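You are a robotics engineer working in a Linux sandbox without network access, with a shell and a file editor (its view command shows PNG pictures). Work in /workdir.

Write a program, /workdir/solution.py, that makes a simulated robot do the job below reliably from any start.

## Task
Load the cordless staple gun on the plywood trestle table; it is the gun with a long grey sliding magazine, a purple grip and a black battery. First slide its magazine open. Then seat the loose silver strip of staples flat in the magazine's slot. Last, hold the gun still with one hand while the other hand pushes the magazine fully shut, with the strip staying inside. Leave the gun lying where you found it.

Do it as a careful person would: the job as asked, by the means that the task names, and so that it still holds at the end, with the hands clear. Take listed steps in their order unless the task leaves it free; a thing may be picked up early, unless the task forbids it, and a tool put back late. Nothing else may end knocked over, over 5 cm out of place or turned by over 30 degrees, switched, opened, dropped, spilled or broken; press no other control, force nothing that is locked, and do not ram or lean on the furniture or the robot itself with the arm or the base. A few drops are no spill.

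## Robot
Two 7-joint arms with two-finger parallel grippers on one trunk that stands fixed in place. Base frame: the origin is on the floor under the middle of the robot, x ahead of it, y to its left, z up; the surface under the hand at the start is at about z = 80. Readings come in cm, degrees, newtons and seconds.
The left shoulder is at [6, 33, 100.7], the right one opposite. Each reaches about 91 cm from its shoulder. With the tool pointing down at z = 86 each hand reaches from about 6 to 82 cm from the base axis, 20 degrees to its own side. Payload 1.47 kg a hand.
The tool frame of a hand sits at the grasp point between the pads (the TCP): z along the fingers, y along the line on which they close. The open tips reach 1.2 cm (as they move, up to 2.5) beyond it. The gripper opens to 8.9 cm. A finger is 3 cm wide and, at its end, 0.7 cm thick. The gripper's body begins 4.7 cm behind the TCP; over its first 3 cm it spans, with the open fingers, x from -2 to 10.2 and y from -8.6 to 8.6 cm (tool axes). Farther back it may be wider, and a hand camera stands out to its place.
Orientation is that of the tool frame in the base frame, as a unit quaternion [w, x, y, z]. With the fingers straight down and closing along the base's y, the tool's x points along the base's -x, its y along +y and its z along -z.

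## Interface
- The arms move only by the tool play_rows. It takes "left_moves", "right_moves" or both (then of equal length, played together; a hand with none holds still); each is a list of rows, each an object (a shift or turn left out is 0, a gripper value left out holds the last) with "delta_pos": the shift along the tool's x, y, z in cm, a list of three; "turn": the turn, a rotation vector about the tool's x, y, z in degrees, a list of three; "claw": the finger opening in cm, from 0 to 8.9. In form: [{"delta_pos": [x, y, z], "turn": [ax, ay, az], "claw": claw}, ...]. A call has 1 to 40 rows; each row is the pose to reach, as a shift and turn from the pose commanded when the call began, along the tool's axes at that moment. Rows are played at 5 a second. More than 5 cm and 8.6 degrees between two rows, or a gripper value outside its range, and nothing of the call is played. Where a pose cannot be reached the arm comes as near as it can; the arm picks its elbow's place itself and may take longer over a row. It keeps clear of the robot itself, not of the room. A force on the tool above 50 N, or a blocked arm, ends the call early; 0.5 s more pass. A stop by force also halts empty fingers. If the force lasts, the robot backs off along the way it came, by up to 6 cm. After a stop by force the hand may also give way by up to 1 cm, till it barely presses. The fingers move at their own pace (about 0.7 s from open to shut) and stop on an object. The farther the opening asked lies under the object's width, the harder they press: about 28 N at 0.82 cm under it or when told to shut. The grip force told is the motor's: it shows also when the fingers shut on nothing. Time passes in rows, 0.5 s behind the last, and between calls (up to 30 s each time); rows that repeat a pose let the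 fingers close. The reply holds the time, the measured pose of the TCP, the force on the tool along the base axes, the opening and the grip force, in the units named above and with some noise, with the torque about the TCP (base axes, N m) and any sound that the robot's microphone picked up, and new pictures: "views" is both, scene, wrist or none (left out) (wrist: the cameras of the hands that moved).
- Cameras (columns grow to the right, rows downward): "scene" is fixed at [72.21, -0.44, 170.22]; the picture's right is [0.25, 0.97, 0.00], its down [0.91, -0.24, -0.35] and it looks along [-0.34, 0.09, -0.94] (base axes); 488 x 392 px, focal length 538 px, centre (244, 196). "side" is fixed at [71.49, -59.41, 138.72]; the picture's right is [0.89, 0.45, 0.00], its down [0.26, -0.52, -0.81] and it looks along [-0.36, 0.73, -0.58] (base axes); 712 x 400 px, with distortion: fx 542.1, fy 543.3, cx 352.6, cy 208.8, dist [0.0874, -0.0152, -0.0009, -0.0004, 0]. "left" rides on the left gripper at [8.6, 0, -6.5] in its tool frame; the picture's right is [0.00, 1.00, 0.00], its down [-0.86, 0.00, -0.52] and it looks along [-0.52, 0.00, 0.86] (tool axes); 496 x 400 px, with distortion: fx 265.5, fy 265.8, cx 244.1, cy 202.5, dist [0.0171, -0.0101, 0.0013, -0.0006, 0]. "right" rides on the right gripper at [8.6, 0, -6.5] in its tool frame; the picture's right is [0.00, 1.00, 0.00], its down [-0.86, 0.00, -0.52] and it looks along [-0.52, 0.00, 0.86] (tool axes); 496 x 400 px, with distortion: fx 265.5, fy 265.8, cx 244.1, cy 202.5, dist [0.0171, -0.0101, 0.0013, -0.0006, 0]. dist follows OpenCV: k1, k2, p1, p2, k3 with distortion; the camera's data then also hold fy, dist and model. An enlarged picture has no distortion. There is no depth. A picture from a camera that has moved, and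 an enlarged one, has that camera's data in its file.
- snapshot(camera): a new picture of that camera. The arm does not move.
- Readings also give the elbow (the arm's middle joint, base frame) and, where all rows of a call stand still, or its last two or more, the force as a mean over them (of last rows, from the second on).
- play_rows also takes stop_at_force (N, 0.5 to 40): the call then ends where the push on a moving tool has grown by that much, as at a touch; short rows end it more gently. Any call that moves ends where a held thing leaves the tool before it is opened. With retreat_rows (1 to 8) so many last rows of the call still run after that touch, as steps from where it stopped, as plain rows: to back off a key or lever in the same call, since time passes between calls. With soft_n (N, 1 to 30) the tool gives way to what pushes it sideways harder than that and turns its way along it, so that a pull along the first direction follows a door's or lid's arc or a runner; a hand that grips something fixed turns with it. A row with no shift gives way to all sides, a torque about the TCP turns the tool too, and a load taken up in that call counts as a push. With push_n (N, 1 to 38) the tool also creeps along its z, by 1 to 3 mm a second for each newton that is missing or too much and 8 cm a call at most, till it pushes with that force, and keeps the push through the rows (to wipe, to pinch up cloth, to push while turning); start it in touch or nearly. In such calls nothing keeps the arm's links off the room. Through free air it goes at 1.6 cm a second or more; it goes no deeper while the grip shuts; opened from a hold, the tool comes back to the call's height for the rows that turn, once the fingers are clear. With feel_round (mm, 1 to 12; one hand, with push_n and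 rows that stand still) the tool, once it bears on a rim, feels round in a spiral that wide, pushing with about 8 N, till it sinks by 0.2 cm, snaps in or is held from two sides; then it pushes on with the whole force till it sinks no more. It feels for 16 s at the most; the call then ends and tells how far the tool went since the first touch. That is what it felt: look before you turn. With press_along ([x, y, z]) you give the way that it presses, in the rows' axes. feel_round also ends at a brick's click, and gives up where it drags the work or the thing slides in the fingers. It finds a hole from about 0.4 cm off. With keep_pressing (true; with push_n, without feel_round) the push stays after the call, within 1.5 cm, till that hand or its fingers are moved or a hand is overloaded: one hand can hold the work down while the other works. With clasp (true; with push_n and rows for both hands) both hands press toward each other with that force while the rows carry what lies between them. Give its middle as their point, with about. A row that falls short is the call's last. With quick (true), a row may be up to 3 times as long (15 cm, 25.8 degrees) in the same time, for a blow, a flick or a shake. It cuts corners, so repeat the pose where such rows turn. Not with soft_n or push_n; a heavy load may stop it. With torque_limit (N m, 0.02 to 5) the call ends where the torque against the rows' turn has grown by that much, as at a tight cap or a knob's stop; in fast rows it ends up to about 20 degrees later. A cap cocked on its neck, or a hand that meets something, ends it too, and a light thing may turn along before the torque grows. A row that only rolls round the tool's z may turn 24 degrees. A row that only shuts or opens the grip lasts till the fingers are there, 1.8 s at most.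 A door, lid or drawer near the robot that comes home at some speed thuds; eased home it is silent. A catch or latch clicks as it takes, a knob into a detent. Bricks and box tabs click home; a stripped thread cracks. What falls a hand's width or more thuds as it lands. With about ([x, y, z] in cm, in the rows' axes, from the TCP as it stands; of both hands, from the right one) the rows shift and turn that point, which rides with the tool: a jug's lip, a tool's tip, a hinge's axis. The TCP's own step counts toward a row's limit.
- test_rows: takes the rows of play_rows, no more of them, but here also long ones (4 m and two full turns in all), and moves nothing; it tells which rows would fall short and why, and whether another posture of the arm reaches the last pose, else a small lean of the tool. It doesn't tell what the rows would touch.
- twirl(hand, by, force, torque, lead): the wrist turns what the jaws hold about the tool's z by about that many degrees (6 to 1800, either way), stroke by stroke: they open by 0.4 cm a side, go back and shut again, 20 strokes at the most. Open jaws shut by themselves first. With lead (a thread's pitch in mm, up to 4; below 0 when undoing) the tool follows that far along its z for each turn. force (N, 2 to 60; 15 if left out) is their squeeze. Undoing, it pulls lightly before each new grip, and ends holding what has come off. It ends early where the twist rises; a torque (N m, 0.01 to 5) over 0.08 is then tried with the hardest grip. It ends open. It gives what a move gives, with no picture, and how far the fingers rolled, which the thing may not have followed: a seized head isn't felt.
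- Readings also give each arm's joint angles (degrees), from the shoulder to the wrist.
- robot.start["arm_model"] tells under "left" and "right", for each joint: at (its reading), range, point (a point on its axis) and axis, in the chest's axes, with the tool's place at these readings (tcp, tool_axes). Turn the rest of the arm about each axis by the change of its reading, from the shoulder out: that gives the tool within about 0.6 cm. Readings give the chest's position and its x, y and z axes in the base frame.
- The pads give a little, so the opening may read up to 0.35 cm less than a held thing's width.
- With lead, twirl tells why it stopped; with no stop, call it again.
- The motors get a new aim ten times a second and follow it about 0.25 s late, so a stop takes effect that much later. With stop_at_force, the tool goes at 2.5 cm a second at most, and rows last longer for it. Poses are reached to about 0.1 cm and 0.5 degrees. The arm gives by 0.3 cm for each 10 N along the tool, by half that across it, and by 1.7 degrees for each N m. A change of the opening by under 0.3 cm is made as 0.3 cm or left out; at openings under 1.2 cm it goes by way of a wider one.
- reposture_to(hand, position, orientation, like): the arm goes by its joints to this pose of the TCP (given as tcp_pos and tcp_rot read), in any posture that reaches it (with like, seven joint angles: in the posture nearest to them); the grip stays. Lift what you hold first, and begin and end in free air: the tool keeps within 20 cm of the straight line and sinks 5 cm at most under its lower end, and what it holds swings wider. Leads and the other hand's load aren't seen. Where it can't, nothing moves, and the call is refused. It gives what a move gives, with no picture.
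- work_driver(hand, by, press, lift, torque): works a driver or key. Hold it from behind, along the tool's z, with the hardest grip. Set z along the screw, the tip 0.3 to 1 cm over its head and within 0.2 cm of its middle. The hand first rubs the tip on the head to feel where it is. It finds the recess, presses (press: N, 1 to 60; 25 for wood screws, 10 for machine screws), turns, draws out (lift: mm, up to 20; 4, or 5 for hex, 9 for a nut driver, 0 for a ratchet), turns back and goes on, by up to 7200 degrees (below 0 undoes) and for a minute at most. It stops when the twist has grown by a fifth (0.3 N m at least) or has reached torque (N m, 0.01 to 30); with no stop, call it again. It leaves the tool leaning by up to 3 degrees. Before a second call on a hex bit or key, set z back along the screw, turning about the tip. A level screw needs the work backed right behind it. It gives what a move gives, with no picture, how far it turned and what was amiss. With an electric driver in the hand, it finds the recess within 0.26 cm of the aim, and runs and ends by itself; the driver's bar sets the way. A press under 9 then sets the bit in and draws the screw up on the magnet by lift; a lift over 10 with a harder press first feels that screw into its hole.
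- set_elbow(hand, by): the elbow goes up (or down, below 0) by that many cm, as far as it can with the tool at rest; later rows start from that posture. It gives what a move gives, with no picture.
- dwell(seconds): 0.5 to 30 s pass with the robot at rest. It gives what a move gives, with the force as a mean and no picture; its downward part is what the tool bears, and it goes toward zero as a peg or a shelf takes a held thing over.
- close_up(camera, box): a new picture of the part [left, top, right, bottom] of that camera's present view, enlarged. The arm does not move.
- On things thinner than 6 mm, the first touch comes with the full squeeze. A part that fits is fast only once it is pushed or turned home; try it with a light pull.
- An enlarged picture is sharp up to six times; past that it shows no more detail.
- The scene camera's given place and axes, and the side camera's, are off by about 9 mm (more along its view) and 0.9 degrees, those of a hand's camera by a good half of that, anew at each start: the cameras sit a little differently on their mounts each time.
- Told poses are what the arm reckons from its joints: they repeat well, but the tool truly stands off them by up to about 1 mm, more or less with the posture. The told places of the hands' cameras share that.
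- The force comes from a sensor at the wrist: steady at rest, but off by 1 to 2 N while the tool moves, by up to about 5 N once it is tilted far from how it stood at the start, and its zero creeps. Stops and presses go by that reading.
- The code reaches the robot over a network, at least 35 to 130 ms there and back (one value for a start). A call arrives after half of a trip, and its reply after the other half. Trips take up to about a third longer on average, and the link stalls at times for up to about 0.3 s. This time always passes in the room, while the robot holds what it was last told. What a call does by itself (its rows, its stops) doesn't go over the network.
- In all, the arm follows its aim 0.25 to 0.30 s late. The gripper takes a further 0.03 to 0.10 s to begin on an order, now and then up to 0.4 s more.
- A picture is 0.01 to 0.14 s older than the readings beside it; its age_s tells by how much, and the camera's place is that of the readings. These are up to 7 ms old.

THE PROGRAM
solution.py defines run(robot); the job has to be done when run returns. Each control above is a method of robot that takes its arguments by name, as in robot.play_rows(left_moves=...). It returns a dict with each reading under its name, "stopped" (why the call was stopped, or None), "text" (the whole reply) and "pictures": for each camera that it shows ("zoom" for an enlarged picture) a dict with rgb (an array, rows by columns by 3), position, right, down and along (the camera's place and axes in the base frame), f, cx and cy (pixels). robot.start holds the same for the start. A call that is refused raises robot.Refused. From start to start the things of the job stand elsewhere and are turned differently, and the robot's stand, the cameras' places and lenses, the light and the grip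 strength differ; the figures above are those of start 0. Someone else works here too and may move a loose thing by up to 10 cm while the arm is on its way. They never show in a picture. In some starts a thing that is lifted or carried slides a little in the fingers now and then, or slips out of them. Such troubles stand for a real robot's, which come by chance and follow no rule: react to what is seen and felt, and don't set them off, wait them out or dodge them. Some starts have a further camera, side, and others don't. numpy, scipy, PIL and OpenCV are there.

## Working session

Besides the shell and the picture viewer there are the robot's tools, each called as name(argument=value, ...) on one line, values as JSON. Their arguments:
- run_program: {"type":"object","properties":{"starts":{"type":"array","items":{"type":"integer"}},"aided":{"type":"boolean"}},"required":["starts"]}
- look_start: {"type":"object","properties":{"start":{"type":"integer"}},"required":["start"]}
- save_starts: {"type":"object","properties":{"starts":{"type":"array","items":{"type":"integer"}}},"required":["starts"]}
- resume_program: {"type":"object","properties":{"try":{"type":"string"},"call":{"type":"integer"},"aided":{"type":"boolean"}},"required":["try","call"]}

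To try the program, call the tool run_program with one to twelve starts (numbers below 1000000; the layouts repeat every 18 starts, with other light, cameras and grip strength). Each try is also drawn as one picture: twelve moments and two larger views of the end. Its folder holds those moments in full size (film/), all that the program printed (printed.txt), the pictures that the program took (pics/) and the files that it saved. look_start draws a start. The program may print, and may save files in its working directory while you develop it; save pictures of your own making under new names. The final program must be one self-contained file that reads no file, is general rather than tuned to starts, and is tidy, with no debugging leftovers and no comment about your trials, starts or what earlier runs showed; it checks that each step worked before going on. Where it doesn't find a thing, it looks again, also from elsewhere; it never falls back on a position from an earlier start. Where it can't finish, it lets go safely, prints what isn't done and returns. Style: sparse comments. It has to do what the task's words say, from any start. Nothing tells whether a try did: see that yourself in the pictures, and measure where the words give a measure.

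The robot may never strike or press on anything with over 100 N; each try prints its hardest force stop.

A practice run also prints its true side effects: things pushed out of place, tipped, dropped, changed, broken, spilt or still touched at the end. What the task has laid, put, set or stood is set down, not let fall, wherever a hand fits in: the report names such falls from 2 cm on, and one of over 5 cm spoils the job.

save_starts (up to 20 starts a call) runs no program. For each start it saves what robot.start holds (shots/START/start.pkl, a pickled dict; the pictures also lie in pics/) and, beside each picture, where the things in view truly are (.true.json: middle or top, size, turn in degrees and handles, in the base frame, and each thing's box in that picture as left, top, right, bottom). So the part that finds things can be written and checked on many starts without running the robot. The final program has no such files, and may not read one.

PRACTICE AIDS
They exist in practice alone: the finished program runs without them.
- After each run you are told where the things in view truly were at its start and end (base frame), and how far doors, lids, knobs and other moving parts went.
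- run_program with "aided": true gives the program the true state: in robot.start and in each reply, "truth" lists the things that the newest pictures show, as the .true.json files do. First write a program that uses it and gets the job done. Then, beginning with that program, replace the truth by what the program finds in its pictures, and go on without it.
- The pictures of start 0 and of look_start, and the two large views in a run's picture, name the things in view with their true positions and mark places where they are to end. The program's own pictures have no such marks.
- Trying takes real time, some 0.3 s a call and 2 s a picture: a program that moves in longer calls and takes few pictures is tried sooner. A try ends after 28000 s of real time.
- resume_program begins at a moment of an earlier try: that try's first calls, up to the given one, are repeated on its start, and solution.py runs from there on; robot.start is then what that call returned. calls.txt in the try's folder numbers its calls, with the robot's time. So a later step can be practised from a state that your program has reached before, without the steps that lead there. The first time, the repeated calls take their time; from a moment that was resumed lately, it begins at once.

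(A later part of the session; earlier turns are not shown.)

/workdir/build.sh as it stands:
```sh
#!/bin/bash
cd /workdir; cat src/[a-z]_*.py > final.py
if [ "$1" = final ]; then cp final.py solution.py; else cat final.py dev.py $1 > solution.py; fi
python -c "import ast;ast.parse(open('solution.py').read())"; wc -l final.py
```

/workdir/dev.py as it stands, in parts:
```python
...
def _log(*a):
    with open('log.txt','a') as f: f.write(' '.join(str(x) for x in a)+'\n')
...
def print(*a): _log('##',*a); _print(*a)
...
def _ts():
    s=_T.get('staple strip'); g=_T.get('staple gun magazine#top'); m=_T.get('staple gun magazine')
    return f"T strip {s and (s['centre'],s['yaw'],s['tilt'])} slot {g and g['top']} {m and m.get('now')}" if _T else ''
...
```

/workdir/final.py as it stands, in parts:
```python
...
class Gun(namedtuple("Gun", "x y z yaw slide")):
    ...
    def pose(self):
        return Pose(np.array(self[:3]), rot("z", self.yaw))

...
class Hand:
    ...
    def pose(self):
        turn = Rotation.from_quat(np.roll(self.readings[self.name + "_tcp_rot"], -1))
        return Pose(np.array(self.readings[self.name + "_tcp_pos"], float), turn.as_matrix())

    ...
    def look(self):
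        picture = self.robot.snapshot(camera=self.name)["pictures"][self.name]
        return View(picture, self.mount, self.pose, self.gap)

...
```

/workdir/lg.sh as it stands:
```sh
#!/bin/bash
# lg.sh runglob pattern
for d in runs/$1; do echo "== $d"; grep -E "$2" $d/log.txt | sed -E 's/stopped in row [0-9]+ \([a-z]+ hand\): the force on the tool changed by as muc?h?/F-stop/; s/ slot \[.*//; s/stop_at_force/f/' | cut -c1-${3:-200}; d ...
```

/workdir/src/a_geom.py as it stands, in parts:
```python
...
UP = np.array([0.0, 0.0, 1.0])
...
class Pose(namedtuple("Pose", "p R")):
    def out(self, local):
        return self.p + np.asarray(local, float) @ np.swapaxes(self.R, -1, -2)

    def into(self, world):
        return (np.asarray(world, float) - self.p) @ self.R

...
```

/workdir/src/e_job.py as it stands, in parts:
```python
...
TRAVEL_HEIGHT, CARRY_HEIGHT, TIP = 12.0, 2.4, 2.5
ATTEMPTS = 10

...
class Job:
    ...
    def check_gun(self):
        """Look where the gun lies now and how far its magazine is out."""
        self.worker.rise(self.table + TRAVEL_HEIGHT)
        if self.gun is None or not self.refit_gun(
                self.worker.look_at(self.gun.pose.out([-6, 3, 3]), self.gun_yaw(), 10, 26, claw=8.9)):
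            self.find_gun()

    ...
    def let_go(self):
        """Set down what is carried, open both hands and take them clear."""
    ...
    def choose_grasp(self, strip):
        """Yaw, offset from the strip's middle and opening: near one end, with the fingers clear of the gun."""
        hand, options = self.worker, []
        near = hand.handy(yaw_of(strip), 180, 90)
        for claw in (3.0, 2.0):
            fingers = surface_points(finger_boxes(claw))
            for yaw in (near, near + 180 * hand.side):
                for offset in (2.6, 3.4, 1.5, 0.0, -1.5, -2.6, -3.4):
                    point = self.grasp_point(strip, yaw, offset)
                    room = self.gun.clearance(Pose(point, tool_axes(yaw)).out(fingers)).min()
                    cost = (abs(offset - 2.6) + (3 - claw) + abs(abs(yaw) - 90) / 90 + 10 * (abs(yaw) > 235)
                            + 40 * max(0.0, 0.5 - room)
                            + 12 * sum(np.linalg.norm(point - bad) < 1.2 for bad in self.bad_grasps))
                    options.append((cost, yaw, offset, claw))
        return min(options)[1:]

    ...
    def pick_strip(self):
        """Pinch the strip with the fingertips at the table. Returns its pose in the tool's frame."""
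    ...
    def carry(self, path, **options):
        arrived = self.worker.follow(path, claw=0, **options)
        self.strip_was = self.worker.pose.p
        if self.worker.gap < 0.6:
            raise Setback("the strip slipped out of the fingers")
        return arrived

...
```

run_program(starts=[2,4,6,7,10,13], aided=true)

```text
start 2: the program ran to its end; ended at 139 s after 80 calls; force stops 0; side effects: none; picture: runs/013_start2/film.png
truly, at the start (base frame, cm): staple gun magazine middle [52.9, -10.7, 83.3], slid to 0.0 (shut 0.0, open 11.0); staple strip middle [56.9, 12.7, 80.4], turned 45.0 degrees; staple gun magazine top [52.9, -12.5, 82.5], turned 90.0 degrees; staple gun middle [47.2, -14.6, 82.6], turned -180.0 degrees; staple gun trigger middle [44.0, -17.0, 82.2], slid to -0.0 (shut 0.0, open 0.7); staple gun battery release catch middle [41.1, -0.6, 85.2], turned to -0.0 degrees (shut 0.0, open 10.0); stapler safety nose middle [56.3, -23.2, 82.6], slid to -0.0 (shut 0.0, open 0.8); staple gun battery middle [41.1, -1.6, 82.6], turned -180.0 degrees; seam roller wheel middle [40.0, 28.0, 81.9], turned to 0.0 degrees (shut 0.0, open 360.0); blue underlay piece middle [67.0, -14.0, 81.9], turned 90.0 degrees; plywood subfloor panel middle [67.0, -14.0, 80.9], turned 90.0 degrees; seam roller middle [37.9, 41.3, 81.5], turned 90.0 degrees; blistered cork panel middle [55.0, 40.0, 80.7], turned 90.0 degrees
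truly, at the end (base frame, cm): staple gun magazine middle [53.0, -10.7, 83.3], slid to 0.0 (shut 0.0, open 11.0); staple strip middle [52.7, -12.5, 83.1], turned 91.0 degrees; staple gun magazine top [52.9, -12.5, 82.5], turned 90.0 degrees; staple gun middle [47.2, -14.6, 82.6], turned 180.0 degrees; staple gun trigger middle [44.0, -16.9, 82.2], slid to -0.0 (shut 0.0, open 0.7); staple gun battery release catch middle [41.2, -0.5, 85.2], turned to -0.0 degrees (shut 0.0, open 10.0); staple gun battery middle [41.2, -1.5, 82.6], turned 180.0 degrees; stapler safety nose middle [56.2, -23.2, 82.6], slid to -0.0 (shut 0.0, open 0.8); blue underlay piece middle [67.0, -14.0, 81.9], turned 90.0 degrees; plywood subfloor panel middle [67.0, -14.0, 80.9], turned 90.0 degrees; damp pine board middle [83.0, -12.0, 80.9], turned 90.0 degrees
truly, parts that move: staple gun magazine slides from 0 (shut) to 110 (open) mm: 0 at the start, 0 to 110 on the way, 0 at the end; staple gun trigger slides from 0 (shut) to 7 (open) mm: -0 at the start, -0 to -0 on the way, -0 at the end; staple gun battery release catch turns from 0 (shut) to 10 (open) degrees: -0 at the start, -0 to -0 on the way, -0 at the end; stapler safety nose slides from 0 (shut) to 8 (open) mm: -0 at the start, -0 to -0 on the way, -0 at the end; seam roller wheel turns from 0 (shut) to 360 (open) degrees: 0 at the start, 0 to 0 on the way, 0 at the end
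The gun is loaded and shut.

start 4: the program ran to its end; ended at 270 s after 173 calls; force stops 0; side effects: none; picture: runs/013_start4/film.png
truly, at the start (base frame, cm): staple gun magazine middle [47.9, -5.7, 83.3], slid to 0.0 (shut 0.0, open 11.0); staple strip middle [52.5, 18.8, 80.4], turned -78.0 degrees; staple gun magazine top [47.9, -7.5, 82.5], turned 90.0 degrees; staple gun middle [42.2, -9.6, 82.6], turned -180.0 degrees; staple gun battery release catch middle [36.1, 4.4, 85.2], turned to -0.0 degrees (shut 0.0, open 10.0); staple gun trigger middle [39.0, -12.0, 82.2], slid to -0.0 (shut 0.0, open 0.7); staple gun battery middle [36.1, 3.4, 82.6], turned -180.0 degrees; stapler safety nose middle [51.3, -18.2, 82.6], slid to -0.0 (shut 0.0, open 0.8); seam roller wheel middle [35.0, 33.0, 81.9], turned to 0.0 degrees (shut 0.0, open 360.0); blue underlay piece middle [62.0, -9.0, 81.9], turned 90.0 degrees; plywood subfloor panel middle [62.0, -9.0, 80.9], turned 90.0 degrees
truly, at the end (base frame, cm): staple gun magazine middle [46.0, 4.9, 83.3], slid to 10.1 (shut 0.0, open 11.0); staple strip middle [48.4, 4.2, 80.4], turned -80.0 degrees; staple gun magazine top [46.1, 3.2, 82.5], turned 95.0 degrees; staple gun middle [41.4, -9.5, 82.6], turned -175.0 degrees; staple gun battery release catch middle [34.2, 4.1, 85.2], turned to -0.0 degrees (shut 0.0, open 10.0); staple gun battery middle [34.3, 3.1, 82.6], turned -175.0 degrees; staple gun trigger middle [38.4, -12.1, 82.2], slid to -0.0 (shut 0.0, open 0.7); blue underlay piece middle [62.0, -9.0, 81.9], turned 90.0 degrees; plywood subfloor panel middle [62.0, -9.0, 80.9], turned 90.0 degrees; stapler safety nose middle [51.2, -17.3, 82.6], slid to -0.0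 (shut 0.0, open 0.8); seam roller wheel middle [35.0, 33.0, 81.9], turned to 0.0 degrees (shut 0.0, open 360.0); damp pine board middle [78.0, -7.0, 80.9], turned 90.0 degrees; blistered cork panel middle [50.0, 45.0, 80.7], turned 90.0 degrees; bare baseboard piece middle [67.9, 40.0, 80.6], turned 90.0 degrees
truly, parts that move: staple gun magazine slides from 0 (shut) to 110 (open) mm: 0 at the start, 0 to 110 on the way, 101 at the end; staple gun battery release catch turns from 0 (shut) to 10 (open) degrees: -0 at the start, -0 to -0 on the way, -0 at the end; staple gun trigger slides from 0 (shut) to 7 (open) mm: -0 at the start, -0 to -0 on the way, -0 at the end; stapler safety nose slides from 0 (shut) to 8 (open) mm: -0 at the start, -0 to -0 on the way, -0 at the end; seam roller wheel turns from 0 (shut) to 360 (open) degrees: 0 at the start, 0 to 0 on the way, 0 at the end
Setback: the strip slipped out of the fingers
Setback: the left hand did not get to [47.9  6.7 84.4]
Setback: the left hand did not get to [47.9  6.7 84.4]
Setback: the left hand did not get to [47.9  6.7 84.4]
Setback: the left hand did not get to [47.9  6.7 84.4]
Setback: the left hand did not get to [47.9  6.7 84.4]
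Setback: the left hand did not get to [47.9  6.7 84.4]
Setback: the left hand did not get to [47.9  6.7 84.4]
Setback: the left hand did not get to [47.9  6.7 84.4]
Setback: the left hand did not get to [47.8  6.7 84.4]
The gun is not loaded and shut: the left hand did not get to [47.8  6.7 84.4].

start 6: the program ran to its end; ended at 139 s after 79 calls; force stops 0; side effects: none; picture: runs/013_start6/film.png
truly, at the start (base frame, cm): staple gun magazine middle [47.9, -15.7, 83.3], slid to 0.0 (shut 0.0, open 11.0); staple strip middle [29.8, 15.6, 80.4], turned -77.0 degrees; staple gun magazine top [47.9, -17.5, 82.5], turned 90.0 degrees; staple gun middle [42.1, -19.7, 82.6], turned 180.0 degrees; staple gun battery release catch middle [36.1, -5.6, 85.2], turned to -0.0 degrees (shut 0.0, open 10.0); staple gun trigger middle [39.0, -22.0, 82.2], slid to -0.0 (shut 0.0, open 0.7); staple gun battery middle [36.1, -6.6, 82.6], turned 180.0 degrees; stapler safety nose middle [51.2, -28.3, 82.6], slid to -0.0 (shut 0.0, open 0.8); seam roller wheel middle [35.0, 23.0, 81.9], turned to 0.0 degrees (shut 0.0, open 360.0); blue underlay piece middle [62.0, -19.0, 81.9], turned 90.0 degrees; plywood subfloor panel middle [62.0, -19.0, 80.9], turned 90.0 degrees; blistered cork panel middle [50.0, 35.0, 80.7], turned 90.0 degrees; seam roller middle [32.9, 36.3, 81.5], turned 90.0 degrees
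truly, at the end (base frame, cm): staple gun magazine middle [47.8, -16.0, 83.3], slid to 0.0 (shut 0.0, open 11.0); staple strip middle [47.8, -17.6, 83.1], turned -90.0 degrees; staple gun magazine top [47.8, -17.8, 82.5], turned 90.0 degrees; staple gun middle [42.1, -19.9, 82.6], turned -180.0 degrees; staple gun trigger middle [38.9, -22.3, 82.2], slid to -0.0 (shut 0.0, open 0.7); staple gun battery release catch middle [36.0, -5.9, 85.2], turned to -0.0 degrees (shut 0.0, open 10.0); staple gun battery middle [36.0, -6.9, 82.6], turned -180.0 degrees; stapler safety nose middle [51.2, -28.5, 82.6], slid to -0.0 (shut 0.0, open 0.8); blue underlay piece middle [62.0, -19.0, 81.9], turned 90.0 degrees; plywood subfloor panel middle [62.0, -19.0, 80.9], turned 90.0 degrees; damp pine board middle [78.0, -17.0, 80.9], turned 90.0 degrees
truly, parts that move: staple gun magazine slides from 0 (shut) to 110 (open) mm: 0 at the start, 0 to 110 on the way, 0 at the end; staple gun battery release catch turns from 0 (shut) to 10 (open) degrees: -0 at the start, -0 to -0 on the way, -0 at the end; staple gun trigger slides from 0 (shut) to 7 (open) mm: -0 at the start, -0 to -0 on the way, -0 at the end; stapler safety nose slides from 0 (shut) to 8 (open) mm: -0 at the start, -0 to -0 on the way, -0 at the end; seam roller wheel turns from 0 (shut) to 360 (open) degrees: 0 at the start, -8.7 to 0 on the way, -8.7 at the end
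The gun is loaded and shut.

start 7: the program ran to its end; ended at 138 s after 79 calls; force stops 0; side effects: none; picture: runs/013_start7/film.png
truly, at the start (base frame, cm): staple gun magazine middle [52.9, -15.7, 83.3], slid to 0.0 (shut 0.0, open 11.0); staple strip middle [37.1, 15.7, 80.4], turned 165.0 degrees; staple gun magazine top [52.9, -17.5, 82.5], turned 90.0 degrees; staple gun middle [47.1, -19.7, 82.6], turned 180.0 degrees; staple gun battery release catch middle [41.1, -5.6, 85.2], turned to -0.0 degrees (shut 0.0, open 10.0); staple gun battery middle [41.1, -6.6, 82.6], turned 180.0 degrees; seam roller wheel middle [40.0, 23.0, 81.9], turned to 0.0 degrees (shut 0.0, open 360.0); staple gun trigger middle [44.0, -22.0, 82.2], slid to -0.0 (shut 0.0, open 0.7); stapler safety nose middle [56.2, -28.3, 82.6], slid to -0.0 (shut 0.0, open 0.8); seam roller middle [37.9, 36.3, 81.5], turned 90.0 degrees; blistered cork panel middle [55.0, 35.0, 80.7], turned 90.0 degrees; blue underlay piece middle [67.0, -19.0, 81.9], turned 90.0 degrees
truly, at the end (base frame, cm): staple gun magazine middle [52.9, -15.8, 83.3], slid to 0.0 (shut 0.0, open 11.0); staple strip middle [52.9, -17.5, 83.1], turned 90.0 degrees; staple gun magazine top [52.9, -17.5, 82.5], turned 90.0 degrees; staple gun middle [47.2, -19.7, 82.6], turned -180.0 degrees; staple gun trigger middle [44.0, -22.0, 82.2], slid to -0.0 (shut 0.0, open 0.7); staple gun battery release catch middle [41.1, -5.6, 85.2], turned to -0.0 degrees (shut 0.0, open 10.0); staple gun battery middle [41.1, -6.6, 82.6], turned -180.0 degrees; stapler safety nose middle [56.3, -28.2, 82.6], slid to -0.0 (shut 0.0, open 0.8); blue underlay piece middle [67.0, -19.0, 81.9], turned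 90.0 degrees; plywood subfloor panel middle [67.0, -19.0, 80.9], turned 90.0 degrees; damp pine board middle [83.0, -17.0, 80.9], turned 90.0 degrees
truly, parts that move: staple gun magazine slides from 0 (shut) to 110 (open) mm: 0 at the start, 0 to 110 on the way, 0 at the end; staple gun battery release catch turns from 0 (shut) to 10 (open) degrees: -0 at the start, -0 to -0 on the way, -0 at the end; seam roller wheel turns from 0 (shut) to 360 (open) degrees: 0 at the start, 0 to 0 on the way, 0 at the end; staple gun trigger slides from 0 (shut) to 7 (open) mm: -0 at the start, -0 to -0 on the way, -0 at the end; stapler safety nose slides from 0 (shut) to 8 (open) mm: -0 at the start, -0 to -0 on the way, -0 at the end
The gun is loaded and shut.

start 10: the program ran to its end; ended at 139 s after 79 calls; force stops 0; side effects: none; picture: runs/013_start10/film.png
truly, at the start (base frame, cm): staple gun magazine middle [52.9, -15.7, 83.3], slid to 0.0 (shut 0.0, open 11.0); staple strip middle [57.4, 13.8, 80.4], turned -32.0 degrees; staple gun magazine top [52.9, -17.5, 82.5], turned 90.0 degrees; staple gun middle [47.2, -19.6, 82.6], turned -180.0 degrees; stapler safety nose middle [56.3, -28.2, 82.6], slid to -0.0 (shut 0.0, open 0.8); staple gun trigger middle [44.0, -22.0, 82.2], slid to -0.0 (shut 0.0, open 0.7); seam roller wheel middle [40.0, 23.0, 81.9], turned to 0.0 degrees (shut 0.0, open 360.0); blue underlay piece middle [67.0, -19.0, 81.9], turned 90.0 degrees; plywood subfloor panel middle [67.0, -19.0, 80.9], turned 90.0 degrees; staple gun battery release catch middle [41.1, -5.6, 85.2], turned to -0.0 degrees (shut 0.0, open 10.0); blistered cork panel middle [55.0, 35.0, 80.7], turned 90.0 degrees; seam roller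 middle [37.9, 36.3, 81.5], turned 90.0 degrees; staple gun battery middle [41.1, -6.6, 82.6], turned -180.0 degrees; damp pine board middle [83.0, -17.0, 80.9], turned 90.0 degrees; bare baseboard piece middle [72.9, 30.0, 80.6], turned 90.0 degrees
truly, at the end (base frame, cm): staple gun magazine middle [52.6, -15.5, 83.3], slid to 0.0 (shut 0.0, open 11.0); staple strip middle [52.7, -17.3, 83.1], turned -89.0 degrees; staple gun magazine top [52.7, -17.2, 82.5], turned 91.0 degrees; staple gun middle [47.0, -19.5, 82.6], turned -179.0 degrees; staple gun trigger middle [43.9, -21.9, 82.2], slid to -0.0 (shut 0.0, open 0.7); staple gun battery release catch middle [40.6, -5.5, 85.2], turned to -0.0 degrees (shut 0.0, open 10.0); staple gun battery middle [40.6, -6.5, 82.6], turned -179.0 degrees; stapler safety nose middle [56.2, -27.9, 82.6], slid to -0.0 (shut 0.0, open 0.8); blue underlay piece middle [67.0, -19.0, 81.9], turned 90.0 degrees; plywood subfloor panel middle [67.0, -19.0, 80.9], turned 90.0 degrees; damp pine board middle [83.0, -17.0, 80.9], turned 90.0 degrees
truly, parts that move: staple gun magazine slides from 0 (shut) to 110 (open) mm: 0 at the start, 0 to 110 on the way, 0 at the end; stapler safety nose slides from 0 (shut) to 8 (open) mm: -0 at the start, -0 to -0 on the way, -0 at the end; staple gun trigger slides from 0 (shut) to 7 (open) mm: -0 at the start, -0 to -0 on the way, -0 at the end; seam roller wheel turns from 0 (shut) to 360 (open) degrees: 0 at the start, 0 to 0 on the way, 0 at the end; staple gun battery release catch turns from 0 (shut) to 10 (open) degrees: -0 at the start, -0 to -0 on the way, -0 at the end
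The gun is loaded and shut.

start 13: the program ran to its end; ended at 196 s after 112 calls; force stops 0; side effects: none; picture: runs/013_start13/film.png
truly, at the start (base frame, cm): staple gun magazine middle [57.9, -5.7, 83.3], slid to 0.0 (shut 0.0, open 11.0); staple strip middle [61.3, 12.8, 80.4], turned -178.0 degrees; staple gun magazine top [57.9, -7.5, 82.5], turned 90.0 degrees; staple gun middle [52.1, -9.7, 82.6], turned 180.0 degrees; staple gun battery release catch middle [46.1, 4.4, 85.2], turned to -0.0 degrees (shut 0.0, open 10.0); staple gun trigger middle [49.0, -12.0, 82.2], slid to -0.0 (shut 0.0, open 0.7); staple gun battery middle [46.1, 3.4, 82.6], turned 180.0 degrees; seam roller wheel middle [45.0, 33.0, 81.9], turned to 0.0 degrees (shut 0.0, open 360.0); stapler safety nose middle [61.2, -18.3, 82.6], slid to -0.0 (shut 0.0, open 0.8); blue underlay piece middle [72.0, -9.0, 81.9], turned 90.0 degrees; plywood subfloor panel middle [72.0, -9.0, 80.9], turned 90.0 degrees; seam roller middle [42.9, 46.3, 81.5], turned 90.0 degrees; blistered cork panel middle [60.0, 45.0, 80.7], turned 90.0 degrees
truly, at the end (base frame, cm): staple gun magazine middle [57.8, -5.9, 83.3], slid to 0.0 (shut 0.0, open 11.0); staple strip middle [57.8, -7.8, 83.1], turned -89.0 degrees; staple gun magazine top [57.8, -7.6, 82.5], turned 90.0 degrees; staple gun middle [52.1, -9.8, 82.6], turned -180.0 degrees; staple gun trigger middle [49.0, -12.2, 82.2], slid to -0.0 (shut 0.0, open 0.7); staple gun battery release catch middle [46.0, 4.2, 85.2], turned to -0.0 degrees (shut 0.0, open 10.0); staple gun battery middle [46.0, 3.2, 82.6], turned -180.0 degrees; stapler safety nose middle [61.2, -18.4, 82.6], slid to -0.0 (shut 0.0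, open 0.8); blue underlay piece middle [72.0, -9.0, 81.9], turned 90.0 degrees; plywood subfloor panel middle [72.0, -9.0, 80.9], turned 90.0 degrees; damp pine board middle [88.0, -7.0, 80.9], turned 90.0 degrees
truly, parts that move: staple gun magazine slides from 0 (shut) to 110 (open) mm: 0 at the start, 0 to 110 on the way, 0 at the end; staple gun battery release catch turns from 0 (shut) to 10 (open) degrees: -0 at the start, -0 to -0 on the way, -0 at the end; staple gun trigger slides from 0 (shut) to 7 (open) mm: -0 at the start, -0 to -0 on the way, -0 at the end; seam roller wheel turns from 0 (shut) to 360 (open) degrees: 0 at the start, 0 to 0 on the way, 0 at the end; stapler safety nose slides from 0 (shut) to 8 (open) mm: -0 at the start, -0 to -0 on the way, -0 at the end
Setback: the strip slipped out of the fingers
Setback: the strip is no longer where it was
The gun is loaded and shut.
```

```bash
cd /workdir; ./lg.sh '013_start4' 'left|Setb|held|pick|hover|in_slot \(' | sed -n '3,16p'; ./lg.sh '013_start13' 'left|Setb|held|pick|hover|in_slot \(' | sed -n '3,22p';  grep -h -e 'in_slot (' runs/013*/log.txt | sed 's/.*, //' | tr '\n' ' '; grep -h measure_held runs/01[23]*/log.txt | cut -c1-110
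python - <<'E'
import pickle,glob,numpy as np,collections
W=collections.defaultdict(list)
for f in glob.glob('runs/013*/joints.pkl'):
    for h,n,q,mg,p,y in pickle.load(open(f,'rb')): W[h,n].append((mg.min(),mg.argmin()+1,q,p,y))
for k,v in W.items():
    m=min(v,key=lambda a:a[0]); print(k,round(m[0]),m[1],np.round(m[2]).astype(int),np.round(m[3]),round(m[4]))
E
```

```text
t43.1 left {'f': 6} [48.01, 10.12, 87.2] F [-0.4, -1.9, 0.4] gap 1.51 F-stop [] 
t60.1 hover_over (P[52.45, 18.71, 80.29]y101p0.0, 101.08, 2.60, 3.00) T strip ([52.5, 18.8, 80.4], -78.0, 0)
t67.8 left {'f': 3} [51.89, 21.33, 82.47] F [-0.3, 0.1, 0.5] gap 3.0 F-stop [] 
t70.8 pick_strip P[2.56, 0.0, 2.15]y180p0.0 T strip ([52.5, 18.8, 80.4], -79.0, 0)
t76.9 measure_held (P[2.86, 0.0, 2.27]y180p-4.1, view) T strip ([51.7, 3.9, 81.4], -90.0, 12)
t82.0 left {'f': 2.5} [47.74, 6.12, 87.25] F [0.0, 0.1, 0.1] gap 0.0 F-stop [] 
## Setback: the strip slipped out of the fingers
t101.1 left {} [48.35, -11.47, 102.94] F [0.3, 0.0, 0.1] gap 8.88 None ['left hand out of reach, approached as far as the arm can: row 5 (row 5: the arm is stretched; short by 0.5 cm and 0.0 degrees)'
in_slot (P[46.3, 4.18, 82.96]y87p0.0, 0.51)
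t120.2 hover_over (P[48.34, 4.18, 80.26]y100p0.0, 99.56, 2.60, 3.00) T strip ([48.4, 4.2, 80.4], -80.0, 0)
t124.2 left {'f': 4} [47.93, 6.71, 85.17] F [-0.3, -0.2, 0.7] gap 2.97 F-stop [] 
## Setback: the left hand did not get to [47.9  6.7 84.4]
in_slot (P[46.28, 4.12, 82.96]y87p0.0, 0.47)
t138.1 hover_over (P[48.34, 4.16, 80.26]y99p0.0, 99.13, 2.60, 3.00) T strip ([48.4, 4.2, 80.4], -80.0, 0)
t42.8 left {'f': 6} [57.84, 10.14, 87.24] F [-0.1, -1.4, 0.1] gap 1.56 F-stop [] 
t63.1 hover_over (P[61.24, 12.85, 80.34]y2p0.0, 2.10, 2.60, 3.00) T strip ([61.3, 12.8, 80.4], -178.0, 0)
t70.8 left {'f': 3} [63.89, 12.92, 82.51] F [0.2, 0.8, 0.8] gap 2.96 F-stop [] 
t73.8 pick_strip P[2.61, 0.0, 2.15]y180p0.0 T strip ([61.3, 12.8, 80.4], -178.0, 0)
t82.1 left {} [61.56, 14.57, 84.89] F [0.2, 0.2, 0.7] gap 0.0 stopped in row 34 (left hand): the held thing left the tool; the comma [] T strip ([61.5, 13.7, 80.4], -91.0, 0)
## Setback: the strip slipped out of the fingers
in_slot (P[57.89, 3.67, 83.04]y83p0.0, 0.46)
t96.5 hover_over (P[61.37, 13.63, 80.34]y88p0.0, 88.43, 2.60, 3.00) T strip ([61.5, 13.7, 80.4], -91.0, 0)
## Setback: the strip is no longer where it was
in_slot (P[57.9, 3.7, 83.04]y82p0.0, 0.48)
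t115.5 hover_over (P[55.67, 18.79, 80.34]y91p0.0, 91.38, 2.60, 3.00) T strip ([55.8, 18.8, 80.4], -88.0, 0)
t123.5 left {'f': 3} [55.6, 21.39, 82.5] F [0.0, 0.3, 0.8] gap 2.96 F-stop [] 
t126.4 pick_strip P[2.6, 0.0, 2.15]y180p0.0 T strip ([55.6, 18.8, 80.4], -89.0, 1)
t132.3 measure_held (P[2.62, 0.0, 2.27]y180p0.1, view) T strip ([53.7, 3.5, 83.9], -89.0, 0)
t137.9 left {'f': 2.5} [57.63, 5.54, 87.06] F [-0.1, 0.0, 1.3] gap 1.09 F-stop [] 
in_slot (P[57.59, 3.68, 83.04]y91p0.0, 0.92)
t156.1 left {'f': 2} [57.61, 3.51, 85.94] F [0.1, -0.1, 0.9] gap 0.0 F-stop [] 
t183.1 left {'f': 15} [57.94, -2.07, 87.14] F [0.7, 9.8, 1.4] gap 1.67 None ['heard: click'] 
in_slot (P[57.76, -7.87, 83.04]y91p0.0, 0.95)
0.94) 0.95) 0.46) 0.48) 0.92) 0.95) 0.89) 0.88) 0.51) 0.47) 0.49) 0.46) 0.57) 0.52) 0.49) 0.50) 0.51) 0.90) 0.88) 0.92) 0.95) t77.3 measure_held (P[2.68, 0.0, 2.24]y180p-0.8, view) T strip ([61.8, 3.6, 83.2], -90.0, 1) slot [57.8, 3.7, 
t98.8 measure_held (P[2.55, 0.0, 2.29]y180p-0.1, view) T strip ([48.7, 3.7, 83.8], 91.0, 0) slot [52.7, 3.7, 8
t77.0 measure_held (P[2.6, 0.0, 2.29]y180p-1.2, view) T strip ([53.7, -1.5, 83.6], 91.0, 2) slot [57.6, -1.4, 
t74.6 measure_held (P[2.55, -0.0, 2.4]y180p-1.0, view) T strip ([61.7, 3.6, 83.3], 91.0, 0) slot [57.6, 3.6, 8
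t76.2 measure_held (P[2.54, 0.0, 2.3]y180p-0.9, view) T strip ([56.6, -6.1, 82.7], -89.0, 0) slot [52.6, -6.2,
t132.3 measure_held (P[2.62, 0.0, 2.27]y180p0.1, view) T strip ([53.7, 3.5, 83.9], -89.0, 0) slot [57.6, 3.6, 
t77.0 measure_held (P[2.62, 0.0, 2.19]y180p-1.5, view) T strip ([56.7, -1.2, 82.8], 90.0, 0) slot [52.8, -1.3,
t76.9 measure_held (P[2.86, 0.0, 2.27]y180p-4.1, view) T strip ([51.7, 3.9, 81.4], -90.0, 12) slot [47.7, 3.7,
t77.6 measure_held (P[2.64, 0.0, 2.28]y180p0.9, view) T strip ([43.8, -6.5, 83.8], -89.0, 0) slot [47.7, -6.5,
t76.5 measure_held (P[2.63, 0.0, 2.22]y180p-1.7, view) T strip ([48.7, -6.4, 83.6], 91.0, 2) slot [52.8, -6.4,
('right', 'park') 26 3 [-145   44  149  134  -21   86   14] [ 35. -38. 105.] -125
('left', 'measure_gun') 24 4 [  41   56   -8   21   22  115 -127] [ 49. -11. 103.] 10
('left', 'hold_gun') 74 4 [44 38  0 71  0 71 44] [ 53. -11.  92.] 181
('right', 'hold_gun') 35 4 [ 12  -4  -4 146   0  38   9] [ 44. -27.  83.] -180
('left', 'take_tab') 72 4 [ 75  23 -40 109  18  54  26] [48. -1. 87.] 180
('left', 'open_magazine') 58 4 [  8   9  21 123  -4  48  31] [48. 10. 87.] 180
('left', 'let_go') 35 1 [140 -35 -97 114 -38  67 -21] [48.  7. 92.] 99
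('right', 'let_go') 35 4 [ 11  -4  -2 146   0  38   9] [ 44. -27.  83.] -180
('left', 'check_gun') 34 1 [141 -17 -79 113 -28  68  77] [ 37.  -5. 101.] 99
('left', 'strip_searches') 41 4 [ 17 -42  12 140  -2  64  28] [ 37.  18. 108.] 180
('left', 'hover_over') 5 7 [  45   35  -35   84   21   68 -170] [64. 13. 91.] 57
('left', 'pick_strip') 2 7 [  44   40  -33   89   24   58 -173] [64. 13. 84.] 2
('left', 'seat_strip') 68 4 [ 34  19  -4 112   1  48 -60] [52.  6. 85.] 101
('left', 'strip_in_slot') 44 4 [ 63  -7 -17 137 -23  40  67] [40.  3. 91.] 185
('left', 'feel_slot') 81 2 [ 63  37 -42  93  28  60 -77] [58.  4. 86.] 90
('left', 'shut_magazine') 70 2 [ 70  48 -53  81  39  70  14] [58. -2. 87.] 180
('left', 'run') 35 1 [140 -46 -80 101 -45  89 -16] [ 48.   7. 102.] 99
('left', 'park') 46 4 [ 31 -43 -28 135 -19  85  11] [ 35.  38. 105.] 180
```

```bash
cd /workdir; sed -i 's/abs(offset - 2.6) + (3 - claw)/3 * abs(offset - GRIP_OFFSET) + (3 - claw)/; s/^ATTEMPTS = 10/ATTEMPTS, GRIP_OFFSET = 10, 2.6/' src/e_job.py
cat > x1.py <<'E'

def _experiment(robot):
    global GRIP_OFFSET
    job=Job(robot); job.check_gun(); h=job.worker
    def inhand():
        s=_T['staple strip']; c=h.pose.into(s['centre']); return f"({c[0]:.1f},{c[2]:.1f},{s['tilt']})"
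    for k in range(8):
        GRIP_OFFSET=(0.0,2.6)[k%2]
        o=[]
        try:
            held=job.pick_strip(); o.append(f"{held.p[0]:.1f}")
            home=job.gun.pose.out([-3,24,TIP]); p=h.pose.p; yaw=90+20*(k%3-1)
            for q in (p+UP*2.4,(p+home)/2+[4,0,2.4],home+[5,0,2.4],home+[4,0,4.8],home+[0,0,4.8],home+UP*.8):
                try: job.carry([[*q,yaw,0]],step=3)
                finally: h.look(); o.append(inhand())
        except Setback as e: o.append(str(e)+' '+_ts()[:50])
        _log('EXP',k,' '.join(o)); job.let_go()
E
./build.sh x1.py
```

```text
897 final.py
```

run_program(starts=[4,13,5,8], aided=true)

```text
start 4: the program ran to its end; ended at 251 s after 208 calls; force stops 0; side effects: none; picture: runs/014_start4/film.png
truly, at the start (base frame, cm): staple gun magazine middle [47.9, -5.7, 83.3], slid to 0.0 (shut 0.0, open 11.0); staple strip middle [52.5, 18.8, 80.4], turned -78.0 degrees; staple gun magazine top [47.9, -7.5, 82.5], turned 90.0 degrees; staple gun middle [42.2, -9.6, 82.6], turned -180.0 degrees; staple gun battery release catch middle [36.1, 4.4, 85.2], turned to -0.0 degrees (shut 0.0, open 10.0); staple gun trigger middle [39.0, -12.0, 82.2], slid to -0.0 (shut 0.0, open 0.7); staple gun battery middle [36.1, 3.4, 82.6], turned -180.0 degrees; stapler safety nose middle [51.3, -18.2, 82.6], slid to -0.0 (shut 0.0, open 0.8); seam roller wheel middle [35.0, 33.0, 81.9], turned to 0.0 degrees (shut 0.0, open 360.0); blue underlay piece middle [62.0, -9.0, 81.9], turned 90.0 degrees; plywood subfloor panel middle [62.0, -9.0, 80.9], turned 90.0 degrees
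truly, at the end (base frame, cm): staple gun magazine middle [47.9, -5.7, 83.3], slid to 0.0 (shut 0.0, open 11.0); staple strip middle [44.8, 14.0, 80.4], turned -90.0 degrees; staple gun magazine top [47.9, -7.5, 82.5], turned 90.0 degrees; staple gun middle [42.2, -9.6, 82.6], turned -180.0 degrees; staple gun battery release catch middle [36.1, 4.4, 85.2], turned to -0.0 degrees (shut 0.0, open 10.0); staple gun battery middle [36.1, 3.4, 82.6], turned -180.0 degrees; seam roller wheel middle [35.0, 33.0, 81.9], turned to 0.0 degrees (shut 0.0, open 360.0); staple gun trigger middle [39.0, -12.0, 82.2], slid to -0.0 (shut 0.0, open 0.7); blistered cork panel middle [50.0, 45.0, 80.7], turned 90.0 degrees; blue underlay piece middle [62.0, -9.0, 81.9], turned 90.0 degrees; plywood subfloor panel middle [62.0, -9.0, 80.9], turned 90.0 degrees; stapler safety nose middle [51.3, -18.2, 82.6], slid to -0.0 (shut 0.0, open 0.8); bare baseboard piece middle [67.9, 40.0, 80.6], turned 90.0 degrees; seam roller middle [32.9, 46.3, 81.5], turned 90.0 degrees; damp pine board middle [78.0, -7.0, 80.9], turned 90.0 degrees
truly, parts that move: staple gun magazine slides from 0 (shut) to 110 (open) mm: 0 at the start, 0 to 0 on the way, 0 at the end; staple gun battery release catch turns from 0 (shut) to 10 (open) degrees: -0 at the start, -0 to -0 on the way, -0 at the end; staple gun trigger slides from 0 (shut) to 7 (open) mm: -0 at the start, -0 to -0 on the way, -0 at the end; stapler safety nose slides from 0 (shut) to 8 (open) mm: -0 at the start, -0 to -0 on the way, -0 at the end; seam roller wheel turns from 0 (shut) to 360 (open) degrees: 0 at the start, 0 to 0 on the way, 0 at the end

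start 13: the program ran to its end; ended at 229 s after 173 calls; force stops 0; side effects: none; picture: runs/014_start13/film.png
truly, at the start (base frame, cm): staple gun magazine middle [57.9, -5.7, 83.3], slid to 0.0 (shut 0.0, open 11.0); staple strip middle [61.3, 12.8, 80.4], turned -178.0 degrees; staple gun magazine top [57.9, -7.5, 82.5], turned 90.0 degrees; staple gun middle [52.1, -9.7, 82.6], turned 180.0 degrees; staple gun battery release catch middle [46.1, 4.4, 85.2], turned to -0.0 degrees (shut 0.0, open 10.0); staple gun trigger middle [49.0, -12.0, 82.2], slid to -0.0 (shut 0.0, open 0.7); staple gun battery middle [46.1, 3.4, 82.6], turned 180.0 degrees; seam roller wheel middle [45.0, 33.0, 81.9], turned to 0.0 degrees (shut 0.0, open 360.0); stapler safety nose middle [61.2, -18.3, 82.6], slid to -0.0 (shut 0.0, open 0.8); blue underlay piece middle [72.0, -9.0, 81.9], turned 90.0 degrees; plywood subfloor panel middle [72.0, -9.0, 80.9], turned 90.0 degrees; seam roller middle [42.9, 46.3, 81.5], turned 90.0 degrees; blistered cork panel middle [60.0, 45.0, 80.7], turned 90.0 degrees
truly, at the end (base frame, cm): staple gun magazine middle [57.9, -5.7, 83.3], slid to 0.0 (shut 0.0, open 11.0); staple strip middle [60.2, 15.3, 80.5], turned -70.0 degrees; staple gun magazine top [57.9, -7.5, 82.5], turned 90.0 degrees; staple gun middle [52.1, -9.7, 82.6], turned 180.0 degrees; staple gun battery release catch middle [46.1, 4.4, 85.2], turned to -0.0 degrees (shut 0.0, open 10.0); staple gun battery middle [46.1, 3.4, 82.6], turned 180.0 degrees; seam roller wheel middle [45.0, 33.0, 81.9], turned to 0.0 degrees (shut 0.0, open 360.0); blistered cork panel middle [60.0, 45.0, 80.7], turned 90.0 degrees; bare baseboard piece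 middle [77.9, 40.0, 80.6], turned 90.0 degrees; blue underlay piece middle [72.0, -9.0, 81.9], turned 90.0 degrees; plywood subfloor panel middle [72.0, -9.0, 80.9], turned 90.0 degrees; staple gun trigger middle [49.0, -12.0, 82.2], slid to -0.0 (shut 0.0, open 0.7); seam roller middle [42.9, 46.3, 81.5], turned 90.0 degrees; stapler safety nose middle [61.2, -18.3, 82.6], slid to -0.0 (shut 0.0, open 0.8); damp pine board middle [88.0, -7.0, 80.9], turned 90.0 degrees
truly, parts that move: staple gun magazine slides from 0 (shut) to 110 (open) mm: 0 at the start, 0 to 0 on the way, 0 at the end; staple gun battery release catch turns from 0 (shut) to 10 (open) degrees: -0 at the start, -0 to -0 on the way, -0 at the end; staple gun trigger slides from 0 (shut) to 7 (open) mm: -0 at the start, -0 to -0 on the way, -0 at the end; seam roller wheel turns from 0 (shut) to 360 (open) degrees: 0 at the start, 0 to 0 on the way, 0 at the end; stapler safety nose slides from 0 (shut) to 8 (open) mm: -0 at the start, -0 to -0 on the way, -0 at the end

start 5: the program ran to its end; ended at 255 s after 207 calls; force stops 0; side effects: none; picture: runs/014_start5/film.png
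truly, at the start (base frame, cm): staple gun magazine middle [57.9, -10.7, 83.3], slid to 0.0 (shut 0.0, open 11.0); staple strip middle [51.8, 12.2, 80.4], turned 79.0 degrees; staple gun magazine top [57.9, -12.5, 82.5], turned 90.0 degrees; staple gun middle [52.1, -14.7, 82.6], turned 180.0 degrees; seam roller wheel middle [45.0, 28.0, 81.9], turned to 0.0 degrees (shut 0.0, open 360.0); staple gun battery release catch middle [46.1, -0.6, 85.2], turned to -0.0 degrees (shut 0.0, open 10.0); staple gun battery middle [46.1, -1.6, 82.6], turned 180.0 degrees; staple gun trigger middle [49.0, -17.0, 82.2], slid to -0.0 (shut 0.0, open 0.7); seam roller middle [42.9, 41.3, 81.5], turned 90.0 degrees; blistered cork panel middle [60.0, 40.0, 80.7], turned 90.0 degrees; stapler safety nose middle [61.2, -23.3, 82.6], slid to -0.0 (shut 0.0, open 0.8)
truly, at the end (base frame, cm): staple gun magazine middle [57.9, -10.7, 83.3], slid to 0.0 (shut 0.0, open 11.0); staple strip middle [54.9, 8.9, 80.4], turned 90.0 degrees; staple gun magazine top [57.9, -12.5, 82.5], turned 90.0 degrees; staple gun middle [52.1, -14.7, 82.6], turned 180.0 degrees; staple gun battery release catch middle [46.1, -0.6, 85.2], turned to -0.0 degrees (shut 0.0, open 10.0); staple gun battery middle [46.1, -1.6, 82.6], turned 180.0 degrees; seam roller wheel middle [45.0, 28.0, 81.9], turned to 0.0 degrees (shut 0.0, open 360.0); staple gun trigger middle [49.0, -17.0, 82.2], slid to -0.0 (shut 0.0, open 0.7); blistered cork panel middle [60.0, 40.0, 80.7], turned 90.0 degrees; blue underlay piece middle [72.0, -14.0, 81.9], turned 90.0 degrees; plywood subfloor panel middle [72.0, -14.0, 80.9], turned 90.0 degrees; bare baseboard piece middle [77.9, 35.0, 80.6], turned 90.0 degrees; stapler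 safety nose middle [61.2, -23.3, 82.6], slid to -0.0 (shut 0.0, open 0.8); seam roller middle [42.9, 41.3, 81.5], turned 90.0 degrees; damp pine board middle [88.0, -12.0, 80.9], turned 90.0 degrees; trim brush middle [91.0, 35.0, 80.8], turned 90.0 degrees
truly, parts that move: staple gun magazine slides from 0 (shut) to 110 (open) mm: 0 at the start, 0 to 0 on the way, 0 at the end; seam roller wheel turns from 0 (shut) to 360 (open) degrees: 0 at the start, 0 to 0 on the way, 0 at the end; staple gun battery release catch turns from 0 (shut) to 10 (open) degrees: -0 at the start, -0 to -0 on the way, -0 at the end; staple gun trigger slides from 0 (shut) to 7 (open) mm: -0 at the start, -0 to -0 on the way, -0 at the end; stapler safety nose slides from 0 (shut) to 8 (open) mm: -0 at the start, -0 to -0 on the way, -0 at the end

start 8: the program ran to its end; ended at 268 s after 229 calls; force stops 0; side effects: none; picture: runs/014_start8/film.png
truly, at the start (base frame, cm): staple gun magazine middle [47.9, -15.7, 83.3], slid to 0.0 (shut 0.0, open 11.0); staple strip middle [41.7, 9.0, 80.4], turned 46.0 degrees; staple gun magazine top [47.9, -17.5, 82.5], turned 90.0 degrees; staple gun middle [42.2, -19.6, 82.6], turned -180.0 degrees; staple gun battery release catch middle [36.1, -5.6, 85.2], turned to -0.0 degrees (shut 0.0, open 10.0); seam roller wheel middle [35.0, 23.0, 81.9], turned to 0.0 degrees (shut 0.0, open 360.0); staple gun battery middle [36.1, -6.6, 82.6], turned -180.0 degrees; staple gun trigger middle [39.0, -22.0, 82.2], slid to -0.0 (shut 0.0, open 0.7); stapler safety nose middle [51.3, -28.2, 82.6], slid to -0.0 (shut 0.0, open 0.8); blistered cork panel middle [50.0, 35.0, 80.7], turned 90.0 degrees; bare baseboard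 piece middle [67.9, 30.0, 80.6], turned 90.0 degrees; seam roller middle [32.9, 36.3, 81.5], turned 90.0 degrees; blue underlay piece middle [62.0, -19.0, 81.9], turned 90.0 degrees; plywood subfloor panel middle [62.0, -19.0, 80.9], turned 90.0 degrees
truly, at the end (base frame, cm): staple gun magazine middle [47.9, -15.7, 83.3], slid to 0.0 (shut 0.0, open 11.0); staple strip middle [44.8, 3.9, 80.4], turned 90.0 degrees; staple gun magazine top [47.9, -17.5, 82.5], turned 90.0 degrees; staple gun middle [42.2, -19.6, 82.6], turned -180.0 degrees; staple gun battery release catch middle [36.1, -5.6, 85.2], turned to -0.0 degrees (shut 0.0, open 10.0); staple gun battery middle [36.1, -6.6, 82.6], turned -180.0 degrees; seam roller wheel middle [35.0, 23.0, 81.9], turned to 0.0 degrees (shut 0.0, open 360.0); staple gun trigger middle [39.0, -22.0, 82.2], slid to -0.0 (shut 0.0, open 0.7); stapler safety nose middle [51.3, -28.2, 82.6], slid to -0.0 (shut 0.0, open 0.8); blistered cork panel middle [50.0, 35.0, 80.7], turned 90.0 degrees; blue underlay piece middle [62.0, -19.0, 81.9], turned 90.0 degrees; plywood subfloor panel middle [62.0, -19.0, 80.9], turned 90.0 degrees; bare baseboard piece middle [67.9, 30.0, 80.6], turned 90.0 degrees; seam roller middle [32.9, 36.3, 81.5], turned 90.0 degrees; damp pine board middle [78.0, -17.0, 80.9], turned 90.0 degrees; trim brush middle [81.0, 30.0, 80.8], turned 90.0 degrees
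truly, parts that move: staple gun magazine slides from 0 (shut) to 110 (open) mm: 0 at the start, 0 to 0 on the way, 0 at the end; staple gun battery release catch turns from 0 (shut) to 10 (open) degrees: -0 at the start, -0 to -0 on the way, -0 at the end; seam roller wheel turns from 0 (shut) to 360 (open) degrees: 0 at the start, 0 to 0 on the way, 0 at the end; staple gun trigger slides from 0 (shut) to 7 (open) mm: -0 at the start, -0 to -0 on the way, -0 at the end; stapler safety nose slides from 0 (shut) to 8 (open) mm: -0 at the start, -0 to -0 on the way, -0 at the end
```

```bash
cd /workdir; ./lg.sh '014_*' 'EXP|Error' 230
```

```text
== runs/014_start13
EXP 0 -0.1 (-0.0,2.2,0) (-0.0,2.2,0) (-0.0,2.2,1) (-0.1,2.2,0) (-0.0,2.2,0) (-0.1,2.2,0)
EXP 1 the strip is no longer where it was T strip ([61.4, 21.4, 80.4], -111.0, 0)
EXP 2 0.0 (-0.0,2.2,1) (0.0,2.2,0) (-0.0,2.2,1) (0.0,2.2,0) (0.0,2.2,0) (-0.0,2.2,0)
EXP 3 2.6 (2.7,2.2,0) (2.6,2.2,0) (2.6,3.2,10) (2.6,3.3,10) (2.6,3.1,11) (2.5,2.9,0) the strip slipped out of the fingers T strip ([54.0, 14.1, 80.4], -109.0, 0)
EXP 4 0.0 (0.1,2.2,0) (0.1,2.2,0) (0.1,2.2,1) (0.0,2.3,0) (0.0,2.3,0) (0.0,2.3,0)
EXP 5 2.6 (2.7,2.2,0) (2.9,4.4,90) the strip slipped out of the fingers T strip ([60.4, 15.4, 80.5], -70.0, 90)
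EXP 6 the strip lay on its side T strip ([60.3, 15.4, 80.6], -70.0, 90)
EXP 7 the strip lay on its side T strip ([60.2, 15.3, 80.6], -70.0, 90)
== runs/014_start4
EXP 0 -0.0 (-0.0,2.1,1) (-0.0,2.1,1) (-0.0,2.2,0) (0.0,2.1,0) (-0.0,2.1,0) (-0.0,2.1,0)
EXP 1 2.7 (2.4,3.6,14) (2.6,3.4,12) (2.5,3.4,11) (2.5,3.4,11) (2.5,3.3,12) (2.7,2.8,0) the strip slipped out of the fingers T strip ([44.8, 13.9, 80.4], -92.0, 0)
EXP 2 -0.1 (-0.1,2.1,0) (-0.1,2.2,0) (-0.1,2.2,1) (0.0,2.2,0) (-0.0,2.2,0) (-0.1,2.2,0)
EXP 3 the strip is no longer where it was T strip ([51.0, 9.6, 80.4], -71.0, 0)
EXP 4 -0.0 (0.0,2.2,0) (0.0,2.2,0) (-0.0,2.2,0) (0.0,2.1,0) (0.1,2.2,0) (0.1,2.1,0)
EXP 5 2.6 (2.5,2.2,1) (2.5,2.2,1) (2.5,2.2,0) (2.6,2.2,0) (2.6,2.2,1) (2.6,2.2,0)
EXP 6 0.0 (0.0,2.2,0) (-0.0,2.1,0) (-0.0,2.1,0) (0.0,2.2,0) (0.0,2.1,0) (0.0,2.1,0)
EXP 7 2.6 (2.6,2.2,0) (2.6,2.2,0) (2.6,2.1,0) (2.6,2.2,0) (2.5,2.2,0) (2.6,2.2,0)
== runs/014_start5
EXP 0 the strip is no longer where it was T strip ([54.6, 16.5, 80.4], 79.0, 0)
EXP 1 2.6 (2.5,2.2,0) (2.4,2.2,0) (2.5,2.2,0) (2.4,2.2,0) (2.5,2.2,0) (2.4,2.2,0)
EXP 2 -0.0 (-0.2,2.2,1) (-0.2,2.1,0) (-0.2,2.2,1) (-0.2,2.2,0) (-0.2,2.2,1) (-0.1,2.1,0)
EXP 3 2.6 (2.6,2.2,0) (2.5,2.2,0) (2.5,2.3,0) (2.5,2.2,0) (2.5,2.2,0) (2.7,2.9,0) the strip slipped out of the fingers T strip ([53.9, 9.1, 80.4], 70.0, 0)
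EXP 4 -0.1 (-0.1,2.2,1) (-0.2,2.2,0) (-0.1,2.2,0) (-0.1,2.2,0) (-0.2,2.2,0) (-0.2,2.2,0)
EXP 5 2.6 (2.4,2.4,2) (2.5,2.5,2) (2.5,2.6,2) (2.5,2.5,2) (2.4,2.4,2) (2.4,2.6,4)
EXP 6 -0.0 (-0.1,2.2,0) (-0.1,2.2,0) (-0.1,2.2,0) (-0.0,2.2,0) (-0.1,2.2,0) (-0.1,2.2,0)
EXP 7 2.6 (2.5,2.2,0) (2.5,2.3,1) (2.4,2.3,2) (2.5,2.3,1) (2.4,2.3,2) (2.5,2.3,1)
== runs/014_start8
EXP 0 -0.1 (-0.1,2.2,0) (-0.2,2.1,0) (-0.1,2.2,1) (-0.2,2.2,0) (-0.1,2.2,0) (-0.2,2.2,0)
EXP 1 2.6 (2.6,2.2,0) (2.5,2.2,0) (2.5,2.2,1) (2.5,2.2,0) (2.5,2.2,0) (2.5,2.2,1)
EXP 2 -0.0 (-0.1,2.2,0) (-0.1,2.2,0) (-0.1,2.2,0) (-0.1,2.2,0) (-0.1,2.2,0) (-0.1,2.2,0)
EXP 3 2.6 (2.6,2.2,0) (2.5,2.3,0) (2.4,2.4,2) (2.6,2.5,2) (2.5,2.4,2) (2.5,2.5,2)
EXP 4 0.0 (-0.0,2.2,0) (-0.1,2.2,0) (0.0,2.2,0) (-0.0,2.2,0) (-0.0,2.3,0) (-0.0,2.2,0)
EXP 5 2.6 (2.5,2.2,0) (2.6,2.2,0) (2.6,2.2,0) (2.5,2.2,0) (2.5,2.2,0) (2.5,2.2,0)
EXP 6 -0.1 (-0.0,2.2,1) (-0.1,2.2,0) (-0.0,2.2,0) (-0.0,2.2,0) (-0.1,2.2,0) (-0.1,2.2,0)
EXP 7 2.6 (2.6,2.5,3) (2.6,2.5,3) (2.5,2.5,3) (2.6,2.5,3) (2.6,2.5,2) (2.6,2.6,3)
```

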